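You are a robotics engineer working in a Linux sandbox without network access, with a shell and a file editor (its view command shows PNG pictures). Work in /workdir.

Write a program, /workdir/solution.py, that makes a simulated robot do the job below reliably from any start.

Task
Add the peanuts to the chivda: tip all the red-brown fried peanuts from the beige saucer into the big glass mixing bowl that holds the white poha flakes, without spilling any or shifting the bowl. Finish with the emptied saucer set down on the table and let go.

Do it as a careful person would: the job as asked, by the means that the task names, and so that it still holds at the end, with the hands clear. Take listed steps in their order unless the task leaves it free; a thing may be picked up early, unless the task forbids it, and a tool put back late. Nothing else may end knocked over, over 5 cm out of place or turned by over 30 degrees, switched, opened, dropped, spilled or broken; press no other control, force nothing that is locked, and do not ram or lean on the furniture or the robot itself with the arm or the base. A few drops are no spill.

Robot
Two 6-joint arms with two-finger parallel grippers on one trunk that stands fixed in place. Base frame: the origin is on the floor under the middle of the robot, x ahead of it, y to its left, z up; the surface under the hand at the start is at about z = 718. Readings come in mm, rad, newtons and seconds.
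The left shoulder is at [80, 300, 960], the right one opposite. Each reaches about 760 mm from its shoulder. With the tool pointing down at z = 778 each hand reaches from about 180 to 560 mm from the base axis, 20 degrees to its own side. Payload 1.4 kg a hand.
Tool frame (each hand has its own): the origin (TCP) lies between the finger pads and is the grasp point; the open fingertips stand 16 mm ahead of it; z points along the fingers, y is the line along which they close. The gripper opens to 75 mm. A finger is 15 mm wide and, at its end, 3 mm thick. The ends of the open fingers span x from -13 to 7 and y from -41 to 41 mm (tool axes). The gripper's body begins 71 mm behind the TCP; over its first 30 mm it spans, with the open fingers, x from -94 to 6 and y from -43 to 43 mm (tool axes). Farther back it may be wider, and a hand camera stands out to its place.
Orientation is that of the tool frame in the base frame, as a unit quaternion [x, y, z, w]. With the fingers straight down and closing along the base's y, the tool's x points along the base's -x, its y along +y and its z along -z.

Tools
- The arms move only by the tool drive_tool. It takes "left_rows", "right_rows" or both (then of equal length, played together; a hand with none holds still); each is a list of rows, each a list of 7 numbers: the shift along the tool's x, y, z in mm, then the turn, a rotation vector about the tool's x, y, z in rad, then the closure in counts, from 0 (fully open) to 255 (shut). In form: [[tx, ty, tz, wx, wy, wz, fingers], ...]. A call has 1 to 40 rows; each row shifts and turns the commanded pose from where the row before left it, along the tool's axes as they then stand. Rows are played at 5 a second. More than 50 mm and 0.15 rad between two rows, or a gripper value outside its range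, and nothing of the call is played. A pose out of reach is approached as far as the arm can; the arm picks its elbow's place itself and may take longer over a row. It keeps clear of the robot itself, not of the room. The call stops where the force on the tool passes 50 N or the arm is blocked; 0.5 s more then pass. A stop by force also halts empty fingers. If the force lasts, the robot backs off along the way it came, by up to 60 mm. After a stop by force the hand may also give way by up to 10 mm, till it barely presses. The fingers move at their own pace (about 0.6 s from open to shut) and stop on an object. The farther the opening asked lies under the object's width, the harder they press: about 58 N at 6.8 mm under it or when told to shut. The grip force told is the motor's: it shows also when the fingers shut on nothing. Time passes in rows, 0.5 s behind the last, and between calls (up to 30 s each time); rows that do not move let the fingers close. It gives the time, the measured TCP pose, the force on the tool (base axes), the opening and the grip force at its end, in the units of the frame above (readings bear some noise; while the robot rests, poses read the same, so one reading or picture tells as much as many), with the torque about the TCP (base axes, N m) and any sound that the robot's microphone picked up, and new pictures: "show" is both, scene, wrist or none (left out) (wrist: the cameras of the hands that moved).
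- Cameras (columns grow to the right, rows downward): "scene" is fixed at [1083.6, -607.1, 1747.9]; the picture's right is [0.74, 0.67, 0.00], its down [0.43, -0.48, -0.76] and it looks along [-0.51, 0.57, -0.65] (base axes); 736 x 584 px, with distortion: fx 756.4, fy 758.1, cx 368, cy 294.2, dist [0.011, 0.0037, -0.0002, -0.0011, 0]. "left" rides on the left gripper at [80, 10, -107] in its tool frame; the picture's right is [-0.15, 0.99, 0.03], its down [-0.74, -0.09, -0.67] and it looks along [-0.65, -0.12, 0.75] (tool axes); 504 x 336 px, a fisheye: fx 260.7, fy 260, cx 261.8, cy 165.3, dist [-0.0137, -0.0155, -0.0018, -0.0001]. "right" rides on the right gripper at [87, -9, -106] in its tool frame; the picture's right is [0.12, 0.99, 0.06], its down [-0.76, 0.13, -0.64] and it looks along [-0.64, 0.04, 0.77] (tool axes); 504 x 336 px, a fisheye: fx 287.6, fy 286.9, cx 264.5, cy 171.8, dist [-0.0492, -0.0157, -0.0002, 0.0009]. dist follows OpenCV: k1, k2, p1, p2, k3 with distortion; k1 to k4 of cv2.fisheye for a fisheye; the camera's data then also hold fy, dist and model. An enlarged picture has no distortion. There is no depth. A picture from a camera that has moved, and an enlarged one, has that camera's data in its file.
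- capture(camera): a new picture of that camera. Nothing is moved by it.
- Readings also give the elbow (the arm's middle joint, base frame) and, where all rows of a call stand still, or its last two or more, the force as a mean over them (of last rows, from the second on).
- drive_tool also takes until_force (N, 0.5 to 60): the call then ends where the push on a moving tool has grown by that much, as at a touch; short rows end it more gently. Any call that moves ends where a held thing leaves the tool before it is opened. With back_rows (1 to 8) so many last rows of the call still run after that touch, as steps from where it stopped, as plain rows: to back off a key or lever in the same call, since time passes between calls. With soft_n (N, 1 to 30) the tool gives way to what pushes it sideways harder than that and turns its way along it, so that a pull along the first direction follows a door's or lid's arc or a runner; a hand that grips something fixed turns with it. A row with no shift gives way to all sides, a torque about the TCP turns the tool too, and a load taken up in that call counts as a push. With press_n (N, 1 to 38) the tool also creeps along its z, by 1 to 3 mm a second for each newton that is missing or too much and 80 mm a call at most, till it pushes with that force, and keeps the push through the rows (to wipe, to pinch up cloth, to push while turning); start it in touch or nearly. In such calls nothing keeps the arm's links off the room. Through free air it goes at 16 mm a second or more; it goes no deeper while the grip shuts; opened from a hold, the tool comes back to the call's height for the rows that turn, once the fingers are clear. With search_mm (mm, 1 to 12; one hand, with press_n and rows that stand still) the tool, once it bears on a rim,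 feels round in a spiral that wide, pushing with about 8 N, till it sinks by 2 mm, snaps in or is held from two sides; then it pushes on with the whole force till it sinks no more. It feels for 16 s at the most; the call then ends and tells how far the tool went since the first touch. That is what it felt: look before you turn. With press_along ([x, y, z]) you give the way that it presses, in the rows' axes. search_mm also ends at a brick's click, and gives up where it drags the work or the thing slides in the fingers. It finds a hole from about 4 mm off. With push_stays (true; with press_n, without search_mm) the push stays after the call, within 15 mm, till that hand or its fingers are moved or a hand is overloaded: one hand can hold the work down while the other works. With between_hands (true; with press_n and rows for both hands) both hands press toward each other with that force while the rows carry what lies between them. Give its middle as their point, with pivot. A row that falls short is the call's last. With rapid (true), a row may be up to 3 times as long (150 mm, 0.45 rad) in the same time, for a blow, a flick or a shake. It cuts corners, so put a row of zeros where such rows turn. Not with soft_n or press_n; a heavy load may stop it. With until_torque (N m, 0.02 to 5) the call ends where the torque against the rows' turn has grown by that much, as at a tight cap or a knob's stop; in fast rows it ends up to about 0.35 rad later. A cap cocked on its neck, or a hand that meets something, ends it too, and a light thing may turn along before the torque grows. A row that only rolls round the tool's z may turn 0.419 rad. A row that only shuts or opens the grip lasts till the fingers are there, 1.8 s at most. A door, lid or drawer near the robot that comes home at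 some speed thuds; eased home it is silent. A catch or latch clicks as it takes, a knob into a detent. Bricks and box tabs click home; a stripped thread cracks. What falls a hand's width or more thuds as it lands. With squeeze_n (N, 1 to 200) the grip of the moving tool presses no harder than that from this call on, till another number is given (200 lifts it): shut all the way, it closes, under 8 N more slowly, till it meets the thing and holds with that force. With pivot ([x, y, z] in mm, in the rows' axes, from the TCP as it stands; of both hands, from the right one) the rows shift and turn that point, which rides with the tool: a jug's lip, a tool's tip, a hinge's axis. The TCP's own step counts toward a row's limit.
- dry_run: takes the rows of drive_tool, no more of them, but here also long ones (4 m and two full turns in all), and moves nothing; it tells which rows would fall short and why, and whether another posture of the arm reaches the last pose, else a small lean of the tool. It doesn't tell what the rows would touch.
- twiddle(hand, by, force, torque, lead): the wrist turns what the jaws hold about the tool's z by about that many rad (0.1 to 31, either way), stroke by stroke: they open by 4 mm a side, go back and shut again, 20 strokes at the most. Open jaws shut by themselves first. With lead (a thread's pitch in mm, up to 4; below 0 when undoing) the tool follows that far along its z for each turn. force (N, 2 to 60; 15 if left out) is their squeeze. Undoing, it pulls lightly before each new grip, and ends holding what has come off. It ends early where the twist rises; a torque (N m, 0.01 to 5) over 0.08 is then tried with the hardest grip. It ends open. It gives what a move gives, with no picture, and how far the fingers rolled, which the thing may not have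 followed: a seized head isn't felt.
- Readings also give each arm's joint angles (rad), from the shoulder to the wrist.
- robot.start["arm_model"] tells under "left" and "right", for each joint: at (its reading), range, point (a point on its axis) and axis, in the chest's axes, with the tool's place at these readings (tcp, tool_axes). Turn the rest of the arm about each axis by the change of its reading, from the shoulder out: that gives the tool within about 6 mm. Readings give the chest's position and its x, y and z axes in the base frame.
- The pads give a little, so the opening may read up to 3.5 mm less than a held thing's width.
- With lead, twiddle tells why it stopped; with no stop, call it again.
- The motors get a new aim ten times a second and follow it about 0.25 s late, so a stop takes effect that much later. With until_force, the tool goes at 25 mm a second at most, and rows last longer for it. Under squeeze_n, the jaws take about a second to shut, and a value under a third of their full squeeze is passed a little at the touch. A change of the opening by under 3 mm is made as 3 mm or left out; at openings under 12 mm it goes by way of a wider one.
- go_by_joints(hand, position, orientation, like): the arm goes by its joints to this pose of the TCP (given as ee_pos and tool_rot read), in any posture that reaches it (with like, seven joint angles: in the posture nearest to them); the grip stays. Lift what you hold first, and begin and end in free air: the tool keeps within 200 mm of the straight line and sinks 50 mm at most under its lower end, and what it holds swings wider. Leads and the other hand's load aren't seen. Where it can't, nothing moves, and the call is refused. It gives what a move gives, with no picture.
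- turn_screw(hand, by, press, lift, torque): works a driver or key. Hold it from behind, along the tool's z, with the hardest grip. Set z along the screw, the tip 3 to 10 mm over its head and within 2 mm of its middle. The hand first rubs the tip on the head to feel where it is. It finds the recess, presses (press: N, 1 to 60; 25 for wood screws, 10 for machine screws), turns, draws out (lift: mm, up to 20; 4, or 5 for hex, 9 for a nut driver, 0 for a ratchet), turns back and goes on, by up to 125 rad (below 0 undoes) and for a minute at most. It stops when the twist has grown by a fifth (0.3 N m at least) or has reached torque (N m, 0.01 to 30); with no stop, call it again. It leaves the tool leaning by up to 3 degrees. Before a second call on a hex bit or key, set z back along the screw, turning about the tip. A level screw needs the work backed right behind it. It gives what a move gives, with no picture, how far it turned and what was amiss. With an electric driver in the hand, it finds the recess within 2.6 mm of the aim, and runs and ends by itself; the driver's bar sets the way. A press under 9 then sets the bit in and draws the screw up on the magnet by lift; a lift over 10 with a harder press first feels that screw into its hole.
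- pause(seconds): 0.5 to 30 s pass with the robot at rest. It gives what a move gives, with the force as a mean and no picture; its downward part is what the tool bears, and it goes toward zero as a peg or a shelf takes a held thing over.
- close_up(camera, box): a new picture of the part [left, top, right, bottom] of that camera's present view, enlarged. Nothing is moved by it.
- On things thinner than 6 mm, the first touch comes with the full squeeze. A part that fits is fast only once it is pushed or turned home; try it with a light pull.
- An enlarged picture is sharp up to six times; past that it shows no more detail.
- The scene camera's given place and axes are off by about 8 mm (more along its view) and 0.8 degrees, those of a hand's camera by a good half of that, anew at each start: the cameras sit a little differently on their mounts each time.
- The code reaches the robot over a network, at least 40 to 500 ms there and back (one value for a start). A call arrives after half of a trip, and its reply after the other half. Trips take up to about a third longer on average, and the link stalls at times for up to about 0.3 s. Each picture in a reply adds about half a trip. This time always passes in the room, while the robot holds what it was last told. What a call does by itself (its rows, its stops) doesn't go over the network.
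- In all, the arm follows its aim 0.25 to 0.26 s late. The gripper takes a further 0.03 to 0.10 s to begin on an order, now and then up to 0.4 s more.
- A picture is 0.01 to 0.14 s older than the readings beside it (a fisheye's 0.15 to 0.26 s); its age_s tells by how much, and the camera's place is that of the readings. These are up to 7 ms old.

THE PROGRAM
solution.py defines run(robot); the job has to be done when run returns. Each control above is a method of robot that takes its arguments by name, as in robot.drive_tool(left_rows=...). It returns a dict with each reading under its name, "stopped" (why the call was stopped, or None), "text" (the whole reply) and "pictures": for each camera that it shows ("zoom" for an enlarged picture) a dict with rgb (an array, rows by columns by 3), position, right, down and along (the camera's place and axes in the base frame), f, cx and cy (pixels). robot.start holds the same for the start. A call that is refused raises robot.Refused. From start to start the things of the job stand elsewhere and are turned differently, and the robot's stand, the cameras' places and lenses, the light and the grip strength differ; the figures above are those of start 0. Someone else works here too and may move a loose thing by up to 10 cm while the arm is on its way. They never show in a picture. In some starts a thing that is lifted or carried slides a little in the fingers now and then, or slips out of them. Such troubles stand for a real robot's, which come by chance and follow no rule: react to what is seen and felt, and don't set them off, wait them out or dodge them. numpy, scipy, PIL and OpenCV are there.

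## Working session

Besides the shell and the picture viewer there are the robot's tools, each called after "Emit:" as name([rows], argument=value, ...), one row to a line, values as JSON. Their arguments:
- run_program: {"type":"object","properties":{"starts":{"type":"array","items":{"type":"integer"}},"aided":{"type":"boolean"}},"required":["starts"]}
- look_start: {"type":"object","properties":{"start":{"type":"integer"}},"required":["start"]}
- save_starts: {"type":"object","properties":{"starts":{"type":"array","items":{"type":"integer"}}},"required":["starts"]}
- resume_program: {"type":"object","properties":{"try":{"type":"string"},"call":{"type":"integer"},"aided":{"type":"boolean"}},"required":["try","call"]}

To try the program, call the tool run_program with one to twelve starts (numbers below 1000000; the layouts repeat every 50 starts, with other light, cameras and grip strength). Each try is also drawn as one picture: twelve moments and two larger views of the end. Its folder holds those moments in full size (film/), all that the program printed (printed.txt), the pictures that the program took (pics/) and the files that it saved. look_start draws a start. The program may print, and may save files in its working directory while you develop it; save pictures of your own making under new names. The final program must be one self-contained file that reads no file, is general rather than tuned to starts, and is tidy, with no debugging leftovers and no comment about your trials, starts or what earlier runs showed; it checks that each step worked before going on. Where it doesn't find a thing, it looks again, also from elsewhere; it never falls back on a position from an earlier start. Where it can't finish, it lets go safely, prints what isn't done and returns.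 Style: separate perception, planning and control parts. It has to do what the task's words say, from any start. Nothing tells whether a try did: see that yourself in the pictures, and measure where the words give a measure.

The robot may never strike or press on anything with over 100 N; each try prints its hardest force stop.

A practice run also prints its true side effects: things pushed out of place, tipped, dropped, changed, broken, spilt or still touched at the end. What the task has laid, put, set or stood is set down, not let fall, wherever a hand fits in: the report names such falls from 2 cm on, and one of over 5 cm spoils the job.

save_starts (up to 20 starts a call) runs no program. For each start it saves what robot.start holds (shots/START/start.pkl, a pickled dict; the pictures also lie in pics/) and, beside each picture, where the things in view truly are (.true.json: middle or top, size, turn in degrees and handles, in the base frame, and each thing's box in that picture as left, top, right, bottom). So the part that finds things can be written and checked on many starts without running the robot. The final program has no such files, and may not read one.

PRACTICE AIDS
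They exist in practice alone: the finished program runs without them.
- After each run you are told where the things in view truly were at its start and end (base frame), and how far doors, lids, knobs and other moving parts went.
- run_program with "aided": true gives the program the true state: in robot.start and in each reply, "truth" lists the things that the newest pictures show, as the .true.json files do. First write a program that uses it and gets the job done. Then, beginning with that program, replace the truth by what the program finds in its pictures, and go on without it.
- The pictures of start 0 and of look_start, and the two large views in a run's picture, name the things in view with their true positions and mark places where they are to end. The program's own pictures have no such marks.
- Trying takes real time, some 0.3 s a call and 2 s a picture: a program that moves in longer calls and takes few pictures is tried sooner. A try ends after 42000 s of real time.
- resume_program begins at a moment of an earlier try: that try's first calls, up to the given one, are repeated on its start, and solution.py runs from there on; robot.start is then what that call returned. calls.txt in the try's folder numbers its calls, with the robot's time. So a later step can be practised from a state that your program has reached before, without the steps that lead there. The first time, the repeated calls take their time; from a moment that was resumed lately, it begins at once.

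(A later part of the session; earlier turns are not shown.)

View /workdir/tmp/m0.png

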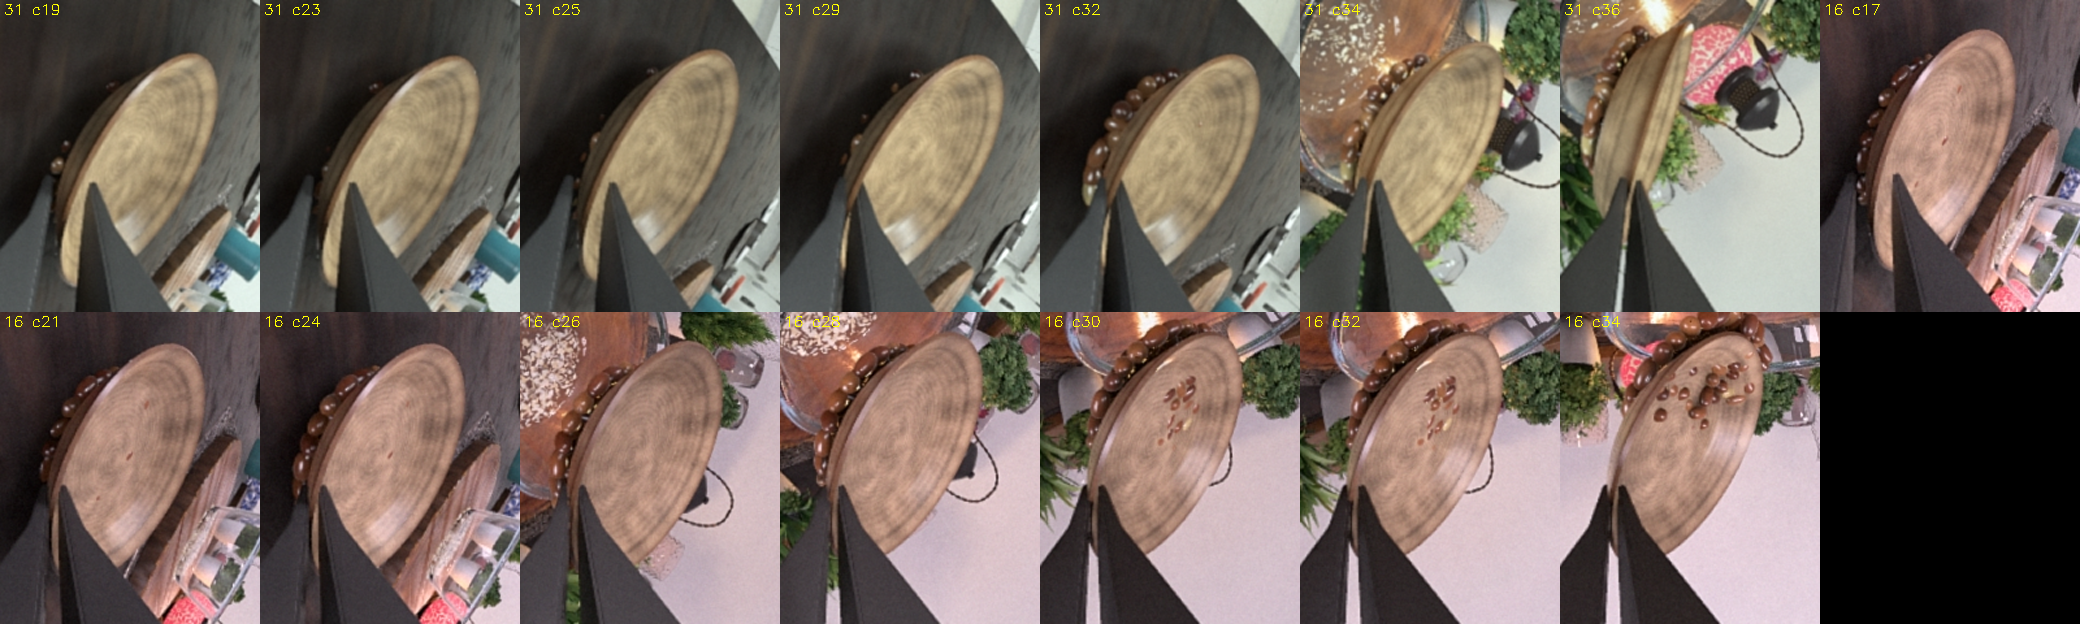

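```bash
cd /workdir && grep -n "NARROW\|^EDGE\|^BITE" runs/034_start13/solution.py runs/039_start13/solution.py | cut -c1-220; sed -n '/def approach/,/def check_bite/p' runs/034_start13/solution.py; cat dev/griptest.py; ls runs | sed -n '/^02[1-9]\|^03[0-8]/p' | tr '\n' ' '
```

```text
runs/034_start13/solution.py:647:BITE = 10.0         # how far past the saucer's edge the TCP goes
runs/034_start13/solution.py:651:EDGE = 20.0         # and how far back their tips are just past its edge
runs/034_start13/solution.py:956:AJAR, NARROW = 22.0, 11.0       # openings for going over the saucer's edge and down along its wall
runs/034_start13/solution.py:1151:        self.arm.grip(NARROW, squeeze_n=FIRST_TOUCH)
runs/034_start13/solution.py:1221:        self.arm.grip(NARROW + 4)
runs/039_start13/solution.py:651:BITE = 3.0          # how far past the saucer's edge the TCP goes; any deeper, the fingertips pinch peanuts
    def approach(self):
        """Brings the fingers over the saucer's edge, by sight. Gives the heading of the grip."""
        planned = self.saucer
        direction = plan_grip(self.chain, usual_hold(self.side, planned.radius), planned).heading
        self.arm.grip(AJAR)
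        self.travel(fit_joints(self.chain, backed_off(self.grip_pose(direction), HOVER[0], HOVER[1] + 40)))
        for back, rise, tolerance in ((*HOVER, 8.0), (NEAR, 0, 2.0), (EDGE, 0, 3.0)):
            for _ in range(3):
                self.move_straight(backed_off(self.grip_pose(direction), back, rise), STEADY if rise else SLOW)
                if not self.sees(SAUCER, self.shoot(self.arm.hand)):
                    raise Setback("the saucer was lost from sight on the way to it")
                miss = norm(backed_off(self.grip_pose(direction), back, rise)[0] - self.tool[0])
                if miss > 5 * tolerance:
                    raise Setback("the saucer is no longer where it was")
                if miss < tolerance:
                    break
        return direction

    def grip_pose(self, direction):
        return tool_pose(usual_hold(self.side, self.saucer.radius), self.saucer.centre, about(2, direction))

    def pick_up(self):
        """Pinches the saucer's wall, takes up its weight and lifts it clear of the table."""
        direction = self.approach()
        self.arm.grip(NARROW, squeeze_n=FIRST_TOUCH)
        self.move_straight(self.grip_pose(direction), SLOW, free=False)
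        self.arm.grip(0.0)
        self.arm.grip(0.0, squeeze_n=SQUEEZE)
        if not WALL_OPENING[0] < self.arm.opening < WALL_OPENING[1]:
            raise Setback(f"the fingers closed to {self.arm.opening:.1f} mm, which is not the saucer's wall")
        self.hold, self.home = usual_hold(self.side, self.saucer.radius), (self.saucer.centre, about(2, direction))
        self.check_hold(GRIP_DOUBT)
        self.first_hold = self.hold
        self.move_straight(backed_off(self.tool, 0, 4), SLOW, load=1.0, free=False)
        for height in (LIFT, CARRY):
            self.move_straight(tool_pose(self.hold, self.home[0] + height * UP, self.home[1]), SLOW)
            self.check_hold()
            self.check_bite()

    def check_bite(self):

def _run(robot):
    job = Job(robot); job.prepare(); o = globals()['plan_grip']
    try:
      for dh in (0, 14, -10, 7, 20):
        globals()['plan_grip'] = lambda *a: (lambda g: g._replace(heading=g.heading + job.side * dh * DEG))(o(*a))
        try:
            direction = job.approach(); c0 = _tr(_SA)[2]; p0 = job.tool[0]
            job.arm.grip(NARROW, squeeze_n=FIRST_TOUCH); op = job.arm.opening; push = (job.tool[0] - p0) @ job.tool[1][:, 1] * job.side
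            job.move_straight(job.grip_pose(direction), SLOW, free=False); e = (job.tool[0] - job.grip_pose(direction)[0]) @ job.tool[1] * [1, job.side, 1]
            job.shoot(job.arm.hand); c1 = _tr(_SA)[2]
            job.arm.grip(0.0); job.arm.grip(0.0, squeeze_n=SQUEEZE)
            job.hold = usual_hold(job.side, job.saucer.radius); job.check_hold(GRIP_DOUBT)
            tcp = ([-PAD, 0, 0] - job.hold.centre) @ job.hold.rot
            print('G', _S['n'], 'op', op, job.arm.opening, 'push %.1f' % push, 'err', e, 'drag %.0f' % ((c1 - c0) @ heading(direction)), 'tilt', _tr(_SA)[1], 'bite %.0f' % ((job.saucer.radius - norm(tcp[:2]) - tcp[2]) * .71))
        except Setback as e: print('G Setback', e)
        job.hold = None; job.arm.grip(NARROW + 4); job.move_straight(backed_off(job.tool, HOVER[0]), SLOW, load=0.0)
    finally: globals()['plan_grip'] = o
021_start26 022_start26 023_start26 024_start26 025_start26 026_start26 027_start26 028_start10 029_start10 029_start13 029_start18 029_start20 029_start23 029_start26 030_start26 031_start26 032_start26 033_start26 034_start0 034_start13 034_start15 034_start18 034_start20 034_start23 035_start0 035_start13 035_start15 035_start18 035_start2 035_start23 036_start15 037_start4 038_start4 
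```

```bash
cd /workdir && ls && wc -l src/* && cat src/a_head.py src/b_see.py
```

```text
build.sh
dev
pics
runs
shots
solution.py
src
start0
tmp
  188 src/a_head.py
  318 src/b_see.py
  138 src/c_belief.py
  259 src/d_plan.py
   88 src/e_control.py
  360 src/f_job.py
 1351 total
"""Tips the peanuts from the beige saucer into the glass bowl and sets the saucer down again.

Perception traces the rims of both vessels and fuses them into one belief, which also calibrates
the arm and the cameras. Planning picks a hand, a grip on the saucer's wall and a tipping motion.
Control plays these motions on the soft joints. The job at the end ties the parts together.
Lengths are in mm and angles in rad; a pose is a pair (position, rotation matrix).
"""
from collections import namedtuple
from copy import copy

import cv2
import numpy as np
from scipy import fft
from scipy.ndimage import gaussian_filter, gaussian_filter1d, map_coordinates, maximum_filter
from scipy.optimize import least_squares
from scipy.spatial.transform import Rotation

# ======================================================================================
# Geometry
# ======================================================================================

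DEG = np.pi / 180
UP = np.array([0.0, 0.0, 1.0])

# Balls (x, y, z, radius) in the tool frame that cover the fingers, gripper, wrist and camera.
HAND_BALLS = np.array([
    [-3, 0, 8, 11], [-12, 0, -18, 20], [-16, 0, -48, 26], [-48, 0, -55, 24], [-78, 0, -70, 22],
    [-6, 34, -84, 17], [-6, -34, -84, 17], [-82, 34, -84, 17], [-82, -34, -84, 17], [-6, 0, -84, 17],
    [-44, 30, -84, 20], [-44, -30, -84, 20], [-44, 0, -125, 34], [-44, 0, -166, 45],
    [20, 0, -130, 10], [55, 0, -123, 10], [92, 0, -116, 26]], float)

Circle = namedtuple("Circle", "centre normal radius")


def norm(v):
    return np.linalg.norm(v, axis=-1)


def unit(v):
    return v / np.maximum(norm(v), 1e-12)[..., None]


def wrap(angle):
    return (angle + np.pi) % (2 * np.pi) - np.pi


def heading(angle):
    return np.stack([np.cos(angle), np.sin(angle), np.zeros_like(angle)], -1)


def bearing(v):
    return np.arctan2(v[..., 1], v[..., 0])


def turn(rotvec):
    return Rotation.from_rotvec(rotvec).as_matrix()


def rotvec_of(matrix):
    return Rotation.from_matrix(matrix).as_rotvec()


def about(axis, angle):
    """Rotation matrices about the coordinate axis 0, 1 or 2."""
    i, j = (axis + 1) % 3, (axis + 2) % 3
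    m = np.zeros(np.shape(angle) + (3, 3))
    m[..., axis, axis] = 1
    m[..., i, i] = m[..., j, j] = np.cos(angle)
    m[..., j, i] = np.sin(angle)
    m[..., i, j] = -m[..., j, i]
    return m


def turn_onto(a, b):
    """The least rotation that takes the unit vector a to b."""
    axis = np.cross(a, b)
    return turn(unit(axis) * np.arctan2(norm(axis), a @ b))


def plane_axes(normal):
    first = unit(np.cross(normal, np.eye(3)[np.argmin(abs(normal))]))
    return first, np.cross(normal, first)


def circle_points(circle, count=120):
    a, b = plane_axes(circle.normal)
    t = np.arange(count)[:, None] * 2 * np.pi / count
    return circle.centre + circle.radius * (np.cos(t) * a + np.sin(t) * b)


def placed(pose, points):
    """Points given in the frame of a pose (or of many poses), in the base frame."""
    return pose[0][..., None, :] + points @ np.swapaxes(pose[1], -1, -2)


def segment_gap(points, a, b):
    """Distance of points from the line segment between a and b."""
    along = np.sum((points - a) * (b - a), -1) / np.sum((b - a) ** 2, -1)
    return norm(points - a - np.clip(along, 0, 1)[..., None] * (b - a))


def straight(start, end, count=20):
    """Poses along the straight way between two poses."""
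    t = np.linspace(0, 1, count)[:, None]
    return start[0] + t * (end[0] - start[0]), turn(t * rotvec_of(end[1] @ start[1].T)) @ start[1]


def ramp(value, low, high):
    return np.clip((value - low) / (high - low), 0, 1)


def kalman(x, cov, terms, news, noise):
    """A state and its covariance after a linear measurement that differs by news from what was expected."""
    gain = cov @ terms.T @ np.linalg.inv(terms @ cov @ terms.T + np.eye(len(news)) * np.square(noise))
    rest = np.eye(len(x)) - gain @ terms
    return x + gain @ news, rest @ cov @ rest.T + gain * np.square(noise) @ gain.T


class Chain:
    """Kinematics of one arm. Its joints are: yaw, shoulder, elbow, wrist pitch, wrist bend, roll."""

    SHOULDER, UPPER, FORE, KINK, NECK = 20.0, 264.0, 252.25, 0.2402, 74.0
    HAND = np.array([44.0, 0.0, 166.3])
    MOVING = [0, 1, 3, 4, 5, 6]

    def __init__(self, name, start):
        model = start["arm_model"][name]
        self.outward = 1 if name == "left" else -1
        self.base = np.add(start["chest position"], [*model["point"][0][:2], model["point"][1][2]])
        self.zero, self.tilt = np.zeros(6), np.eye(3)
        ends = np.array([self.joints(q) for q in np.transpose(model["range"])])
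        self.low, self.high = ends.min(0) + 0.07, ends.max(0) - 0.07
        self.low[2] = self.KINK + 0.15

    def corrected(self, zero, shift, tilt):
        """This arm with errors of its joints' zeros and of its foot's place."""
        chain = copy(self)
        chain.zero, chain.base, chain.tilt = zero, self.base + shift, turn([*tilt, 0])
        return chain

    def joints(self, reading):
        s = -self.outward
        return (np.array(reading, float)[self.MOVING] - [0, 0, 0, 0, np.pi / 2, 0]) * [s, 1, 1, 1, s, s]

    def links(self, q):
        """Shoulder, elbow, end of the forearm and middle of the wrist."""
        q = q + self.zero
        out = heading(q[..., 0])
        points = [self.SHOULDER * out]
        for length, lean in ((self.UPPER, q[..., 1]), (self.FORE, q[..., 1] + q[..., 2] - self.KINK),
                             (self.NECK, q[..., 1:4].sum(-1))):
            points.append(points[-1] + length * (np.sin(lean)[..., None] * out + np.cos(lean)[..., None] * UP))
        return self.base + np.stack(points, -2) @ self.tilt.T

    def pose(self, q):
        a = q + self.zero
        rot = (self.tilt @ about(2, a[..., 0]) @ about(1, a[..., 1:4].sum(-1))
               @ about(0, a[..., 4]) @ about(2, a[..., 5]))
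        return self.links(q)[..., 3, :] + rot @ self.HAND, rot

    def solve(self, pose):
        """Joints for a pose. Beyond the reach the elbow comes out past its limit."""
        wrist = (pose[0] - pose[1] @ self.HAND - self.base) @ self.tilt
        yaw = bearing(wrist)
        m = about(2, -yaw) @ self.tilt.T @ pose[1]
        lean = wrap(np.arctan2(m[..., 0, 2], m[..., 2, 2]) - np.pi / 2) + np.pi / 2
        out = norm(wrist[..., :2]) - self.SHOULDER - self.NECK * np.sin(lean)
        rise = wrist[..., 2] - self.NECK * np.cos(lean)
        cos = (out ** 2 + rise ** 2 - self.UPPER ** 2 - self.FORE ** 2) / (2 * self.UPPER * self.FORE)
        fold = np.arccos(np.clip(cos, -1, 1)) - np.maximum(cos - 1, 0)
        shoulder = np.arctan2(out, rise) - np.arctan2(self.FORE * np.sin(fold), self.UPPER + self.FORE * np.cos(fold))
        elbow = fold + self.KINK
        bend, roll = -np.arcsin(np.clip(m[..., 1, 2], -1, 1)), np.arctan2(m[..., 1, 0], m[..., 1, 1])
        return np.stack([yaw, shoulder, elbow, lean - shoulder - elbow, bend, roll], -1) - self.zero

    def margin(self, q):
        """How far the tightest joint is from its limit."""
        return np.minimum(q - self.low, self.high - q).min(-1)

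    def levers(self, q, point):
        """Torque (N m) on each joint from a weight of 1 N at a point of the tool frame."""
        def height(q):
            position, rot = self.pose(q)
            return (position + rot @ point)[..., 2]

        return height(q)[..., None] - height(q[..., None, :] + np.eye(6) / 1000)


# ======================================================================================
# Perception
# ======================================================================================

SAUCER, BOWL = "saucer", "bowl"
HANDS = ("left", "right")
USUAL_TABLE = 785.0
USUAL_RADIUS = {SAUCER: 71.0, BOWL: 85.5}    # the bowl's is that of the middle of its rim's bead
HEIGHT = {SAUCER: 0.38, BOWL: 1.26}          # of the rim over the table, in radii (the bowl is on a board)
BEAD = 0.038                                 # half the thickness of the bowl's rim, in radii

# The saucer's outside from top to foot: radius and depth, in radii of its rim.
PROFILE = ((0.965, 0), (0.995, 0.035), (0.83, 0.21), (0.64, 0.38))

# The outline of a shut finger, as the hand's camera sees it, in the tool frame; and how far off that camera may be.
FINGER_OUTLINE = np.array([[7, 20.1, -45], [7, 9.4, -20], [7, 5.2, -5], [7, 2.3, 14.3], [7, 0, 14.3],
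                           [-8.8, 0, 14.3], [-19.4, 0, 0], [-37.6, 0, -30]])
CAMERA_DOUBT = 3.5

# A traced rim: its circle, the parameters of that, rays to its edge (camera axes), the share of the whole
# rim that was found, and the share of its visible part.
Sighting = namedtuple("Sighting", "circle x rays share clarity")


class View:
    """A picture with its camera."""

    def __init__(self, picture):
        self.rgb = cv2.GaussianBlur(np.asarray(picture["rgb"], np.float32), (0, 0), 0.6)
        self.hidden = np.zeros(self.rgb.shape[:2], np.uint8)
        self.position = np.array(picture["position"], float)
        self.rot = turn(rotvec_of(np.column_stack([picture[axis] for axis in ("right", "down", "along")])))
        self.focal = np.array([picture["f"], picture.get("fy", picture["f"])], float)
        self.middle = np.array([picture["cx"], picture["cy"]], float)
        self.fisheye = picture.get("model") == "fisheye"
        self.dist = np.array(picture.get("dist", np.zeros(5)), float)

    def seen_from(self, position, rot):
        view = copy(self)
        view.position, view.rot = position, rot
        return view

    def project(self, points):
        """Pixels of the points, and which of them lie in the picture."""
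        x, y, z = np.moveaxis((points - self.position) @ self.rot, -1, 0)
        off = np.hypot(x, y) + 1e-9
        angle = np.arctan2(off, z)
        if self.fisheye:
            scale = angle * np.polyval([*self.dist[3::-1], 1], np.minimum(angle, 1.3) ** 2) / off
            x, y = x * scale, y * scale
        else:
            k1, k2, p1, p2, k3 = self.dist
            x, y = x / np.maximum(z, 1), y / np.maximum(z, 1)
            r2 = np.minimum(x * x + y * y, 1)
            scale = 1 + r2 * (k1 + r2 * (k2 + r2 * k3))
            x, y = (x * scale + 2 * p1 * x * y + p2 * (r2 + 2 * x * x),
                    y * scale + 2 * p2 * x * y + p1 * (r2 + 2 * y * y))
        pixels = np.clip(np.stack([x, y], -1) * self.focal + self.middle, -5000, 5000).astype(np.float32)
        inside = np.all((pixels > 1) & (pixels < np.array(self.rgb.shape[1::-1]) - 2), -1) & (angle < 1.05)
        return pixels, inside

    def outline(self, points):
        """Mask of the pixels that the convex hull of the points covers."""
        hull = cv2.convexHull(self.project(points)[0].round().astype(np.int32))
        return cv2.fillConvexPoly(np.zeros_like(self.hidden), hull, 1)

    def without(self, points):
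        """This view, less what the body with these corners hides."""
        view = copy(self)
        view.hidden = self.hidden | self.outline(points)
        return view

    def colours(self, points):
        """Colours at a grid of points, and which of them can be seen."""
        pixels, inside = self.project(points)
        return (cv2.remap(self.rgb, pixels, None, cv2.INTER_LINEAR, borderMode=cv2.BORDER_REPLICATE),
                inside & (cv2.remap(self.hidden, pixels, None, cv2.INTER_NEAREST) == 0))


def without_fingers(view, tool, opening):
    corners = np.array([[x, opening / 2 + y, z] for z, xs, ys in ((15, (-12, 7), (-1, 4)), (-71, (-45, 7), (-1, 30)))
                        for x in xs for y in ys])
    return view.without(placed(tool, corners)).without(placed(tool, corners * [1, -1, 1]))


def without_arm(view, chain, q):
    ball = unit(np.array([[x, y, z] for x in (-1, 0, 1) for y in (-1, 0, 1) for z in (-1, 0, 1)], float))
    links, hand = chain.links(q), placed(chain.pose(q), HAND_BALLS[:, :3])[:, None] + HAND_BALLS[:, 3:, None] * ball
    for part in [links[i:i + 2, None] + 42 * ball for i in range(3)] + [hand[2:-3], hand[-3:]]:
        view = view.without(part.reshape(-1, 3))
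    return view


def tones(rgb):
    """Log brightness and warmth. Their differences depend little on exposure and colour cast."""
    log = np.log(rgb + 12)
    return log.mean(-1), log[..., 0] - log[..., 2]


def likeness(view, kind, circle):
    """How well the colours inside, on and outside a circle fit this vessel's rim, from 0 to 1."""
    shares = (0.84, 0.9, 0.95, 0.975, 1.0, 1.025, 1.05, 1.15, 1.25)
    spokes = circle_points(circle, 72) - circle.centre
    rgb, seen = view.colours(circle.centre + np.multiply.outer(shares, spokes))
    if seen[4].mean() < 0.3:
        return 0.0
    light, warm = tones(rgb[:, seen[4]])
    inner, on, outer = warm[:2].mean(0), warm[2:7].min(0), warm[7:].mean(0)
    if kind == SAUCER:
        # A beige wall: somewhat warmer than the table around it, and no darker.
        return (ramp(np.percentile(inner - outer, 35), 0.03, 0.14) * ramp(np.median(inner - outer), 0.8, 0.55)
                * ramp(np.median(light[:2] - light[7:]), -0.25, 0.05))
    # A colourless rim, through which and around which the wooden board shows.
    return ramp(np.percentile(inner - on, 60), 0.03, 0.15) * ramp(np.percentile(outer - on, 75), 0.03, 0.15)


def edge_field(rgb, blur):
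    """Edges as complex numbers: their size (up to 1) is the edge's strength, their angle twice its direction."""
    tensor = sum(((cv2.Scharr(a, -1, 1, 0) + 1j * cv2.Scharr(a, -1, 0, 1)) / 32) ** 2 for a in tones(rgb))
    real, imag, size = (cv2.GaussianBlur(a, (0, 0), blur) for a in (tensor.real, tensor.imag, abs(tensor)))
    return ((real + 1j * imag) / (size + 0.04 ** 2)).astype(np.complex64)


def ring_scores(rgb, seen, radii):
    """For each radius and centre in a top view: how much of that ring runs along edges."""
    field = edge_field(rgb, 1.0) * seen
    pad = int(max(radii)) + 3
    shape = [fft.next_fast_len(n + 2 * pad) for n in field.shape]
    spectrum = fft.fft2(field, shape)
    grid = np.arange(-pad, pad + 1)
    grid = grid[None] + 1j * grid[:, None]
    scores = []
    for radius in radii:
        weight = np.clip(1 - abs(abs(grid) - radius), 0, 1)
        kernel = (weight / weight.sum() * np.exp(-2j * np.angle(grid))).astype(np.complex64)
        full = fft.ifft2(spectrum * fft.fft2(kernel, shape)).real
        scores.append(full[pad:pad + field.shape[0], pad:pad + field.shape[1]])
    return np.array(scores)


def find_rings(view, kind, guess, span, cell=2.5):
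    """Level circles within span of a guessed one that may be this vessel's rim, the likeliest first."""
    radii = guess.radius * np.arange(0.79, 1.25, 0.03)
    grid = np.arange(-span - 1.5 * guess.radius, span + 1.5 * guess.radius, cell)
    points = guess.centre + np.stack(np.broadcast_arrays(grid[None], grid[:, None], 0), -1)
    rgb, seen = view.colours(points)
    if seen.sum() < 400:
        return []
    rows, columns = np.flatnonzero(seen.any(1)), np.flatnonzero(seen.any(0))
    part = np.s_[max(rows[0] - 15, 0):rows[-1] + 15, max(columns[0] - 15, 0):columns[-1] + 15]
    scores = ring_scores(rgb[part], seen[part], radii / cell)
    peaks = np.argwhere((scores == maximum_filter(scores, (3, 5, 5))) & (scores > 0.2))
    found = []
    for i, y, x in peaks[np.argsort(-scores[tuple(peaks.T)])][:150]:
        circle = Circle(points[part][y, x], UP, radii[i])
        found.append((scores[i, y, x] * likeness(view, kind, circle), circle))
    return [circle for score, circle in sorted(found, key=lambda item: -item[0]) if score > 0.18][:5]


def rim_response(kind, rgb, step, radius, grain):
    """How much each sample of colour profiles that run outward across a rim looks like that rim."""
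    def smoothed(a, width, order=0):
        return gaussian_filter1d(a, width / step, axis=1, order=order, mode="nearest")

    def shifted(a, distance):
        return a[:, np.clip(np.arange(a.shape[1]) + int(round(distance / step)), 0, a.shape[1] - 1)]

    change = smoothed(rgb, grain, order=1) * (2.5 * grain / step) / (smoothed(rgb, 4 * grain) + 12)
    light, warm = change.mean(-1), change[..., 0] - change[..., 2]
    if kind == SAUCER:
        edge = np.maximum(np.maximum(-light, 0.5 * light) - 2 * warm, 0)
        return edge / (edge + 0.5)
    edge = np.hypot(light, warm)
    edge = edge / (edge + 0.25)
    half = BEAD * radius
    warmth = smoothed(tones(rgb)[1], 0.4 * half)
    dip = (shifted(warmth, 1.8 * half) + shifted(warmth, -1.8 * half)) / 2 - warmth
    return 0.6 * np.sqrt(shifted(edge, half) * shifted(edge, -half)) + 0.4 * np.tanh(dip / 0.25)


def rim_misses(rays, origin, circle):
    """Angle by which each ray from the origin passes outside a circle."""
    centre, normal, radius = circle.centre - origin, circle.normal, circle.radius
    height, slant = centre @ normal, rays @ normal
    offset = height * rays - slant[:, None] * centre
    outward = unit(offset)
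    gradient = height * outward - (outward @ centre + radius * np.sign(slant))[:, None] * normal
    return (norm(offset) - radius * abs(slant)) / norm(gradient)


def circles_near(guess, lean):
    """The family of circles around a guess, by five parameters of about unit size."""
    a, b = plane_axes(guess.normal)
    return lambda x: Circle(guess.centre + 25 * x[:3], unit(guess.normal + lean * (x[3] * a + x[4] * b)), guess.radius)


def trace_rim(view, kind, family, x, reach):
    """Fits a circle of a family to the rim in a picture, beginning at x, within about reach of it."""
    first = family(x)
    grain = max(0.6, 0.7 * norm(first.centre - view.position) / view.focal[0])
    tolerance = max(1.0, grain) * (1.0 if kind == SAUCER else 1.3)
    step = 0.25
    for width in np.geomspace(reach, 2.5, 4 if reach < 15 else 6):
        points = circle_points(family(x)) - view.position
        across = unit(np.cross(np.roll(points, -1, 0) - np.roll(points, 1, 0), points))
        across *= np.sign(np.sum(across * (points - points.mean(0))))
        offsets = np.arange(-width - 8, width + 8, step)
        samples = points[:, None] + offsets[:, None] * across[:, None]
        rgb, seen = view.colours(samples + view.position)
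        visible = seen[:, len(offsets) // 2]
        response = rim_response(kind, rgb, step, first.radius, grain) * seen
        nearness = (1 - 0.3 * (offsets / width) ** 2) * (abs(offsets) <= width)
        best = np.arange(len(points)), np.argmax(gaussian_filter1d(response, 1.0, axis=0, mode="wrap") * nearness, 1)
        clear = (response[best] > 0.27) & visible
        if clear.sum() < 20:
            return Sighting(first, x, np.zeros((0, 3)), 0.0, 0.0)
        rays, ranges = unit(samples[best][clear]), norm(points[clear])
        weights = ranges / max(0.6 * tolerance, width / 4)
        x = least_squares(lambda x: np.r_[np.arcsinh(rim_misses(rays, view.position, family(x)) * weights), x],
                          x, max_nfev=25).x
    good = abs(rim_misses(rays, view.position, family(x))) * ranges < tolerance
    return Sighting(family(x), x, rays[good] @ view.rot, good.sum() / len(points), good.sum() / visible.sum())


def search_rim(view, kind, guess, span, lean):
    """Sightings of a vessel within span of a guess, the best first. The camera may be off by about lean."""
    found = []
    tips = [(0, 0), (1, 0), (-1, 0), (0, 1), (0, -1)] if lean > 0.05 else [(0, 0)]
    for tip in tips:
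        error = turn([tip[0] * lean, tip[1] * lean, 0])
        for ring in find_rings(view.seen_from(view.position, error @ view.rot), kind, guess, span):
            ring = Circle(view.position + (ring.centre - view.position) @ error, UP @ error, ring.radius)
            sighting = trace_rim(view, kind, circles_near(ring, lean), np.zeros(5), 9)
            like = likeness(view, kind, sighting.circle)
            if sighting.share > 0.45 and sighting.clarity > 0.65 and like > 0.4:
                found.append((sighting.share * sighting.clarity * like, sighting))
        if any(score > 0.7 for score, _ in found):
            break
    return [sighting for _, sighting in sorted(found, key=lambda item: -item[0])]


def saucer_shell(radius, count=24):
    """Points on the saucer's outside, in its own frame: first those of its rim."""
    return np.concatenate([circle_points(Circle(-depth * radius * UP, UP, share * radius), count)
                           for share, depth in PROFILE])


def as_complex(pixels):
    return pixels[..., 0] + 1j * pixels[..., 1]


def fit_outline(view, outlines, count):
    """Finds count parameters, of about unit size, at which an outline runs along the picture's edges.

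    outlines gives for rows of parameters their points in the picture and the unit normals there.
    Also tells how much of the outline runs along edges, for the parameters found and for zeros.
    """
    def scores(x):
        spots, normals = outlines(x)
        along = map_coordinates(field, [spots.imag, spots.real], order=1) / normals ** 2
        return along.real.clip(0).mean(1) - 0.004 * norm(x) ** 2

    edges = edge_field(view.rgb, 0.7) * (view.hidden == 0)
    random = np.random.default_rng(0)
    best = zeros = np.zeros((1, count))
    for spread, blur in ((1.3, 3.0), (0.6, 2.0), (0.35, 1.4), (0.2, 1.0), (0.12, 0.7), (0.06, 0.7)):
        field = gaussian_filter(edges, blur) * max(blur / 1.5, 1)
        x = np.r_[best, zeros, best[np.arange(700) % len(best)] + spread * random.normal(size=(700, count))]
        best = x[np.argsort(-scores(x))[:20]]
    return best[0], *scores(np.r_[best[:1], zeros])


def trace_fingers(view, tool, opening):
    """How far a hand's camera lies from its given place (tool axes), by the outline of the open fingers."""
    def outlines(x):
        spots, ahead = as_complex(view.project(placed(tool, points[:, None] - CAMERA_DOUBT * x[:, None]))[0])
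        return spots, 1j * np.exp(1j * np.angle(ahead - spots))

    points = np.concatenate([np.linspace(a, b, int(norm(b - a) / 2.5) + 1, endpoint=False)
                             for a, b in zip(FINGER_OUTLINE, FINGER_OUTLINE[1:])]) + [0, opening / 2, 0]
    points = np.stack([(points[:-1] + points[1:]) / 2, points[1:]])
    points = np.concatenate([points, points * [1, -1, 1]], 1)
    x, score, _ = fit_outline(view, outlines, 3)
    return CAMERA_DOUBT * x if score > 0.35 else None


def trace_held(view, tool, hold, radius, doubt):
    """The saucer's pose in the fingers, where it may have shifted and turned by about doubt from the given hold."""
    def holds(x):
        swing = turn(x[..., 3:] * doubt[3:])
        return swing @ hold.centre + x[..., :3] * doubt[:3], swing @ hold.rot

    def outlines(x):
        centre, rot = holds(x)
        pixels, _ = view.project(placed((placed(tool, centre), tool[1] @ rot), saucer_shell(radius, 48)))
        points = as_complex(pixels)
        rim = points[:, :48]
        outward = np.exp(1j * np.angle(1j * (np.roll(rim, 1, 1) - np.roll(rim, -1, 1)))).astype(np.complex64)
        outward *= np.sign(((rim - rim.mean(1, keepdims=True)) / outward).real)
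        reach = np.stack([outward.real, outward.imag], -1) @ np.swapaxes(pixels, 1, 2)
        return np.hstack([rim, np.take_along_axis(points, reach.argmax(-1), 1)]), np.tile(outward, 2)

    x, new, old = fit_outline(view, outlines, 6)
    if new < old + 0.05:
        return hold
    centre, rot = holds(x)
    return hold._replace(centre=centre, rot=turn_onto(hold.rot[:, 2], rot[:, 2]) @ hold.rot)


def peanut_area(view, saucer):
    """Area (mm2) of the patches inside the saucer's rim that are much redder than the rest of it."""
    inside = (view.outline(circle_points(saucer._replace(radius=0.9 * saucer.radius))) > 0) & (view.hidden == 0)
    redness = np.log(cv2.GaussianBlur(view.rgb, (0, 0), 1.2) + 12) @ [1, -1.5, 0.5]
    patches = (inside & (redness > np.percentile(redness[inside], 30) + 0.12)).astype(np.uint8)
    patches = cv2.morphologyEx(patches, cv2.MORPH_OPEN, np.ones((5, 5), np.uint8))
    return patches.sum() * (norm(saucer.centre - view.position) / view.focal[0]) ** 2
```

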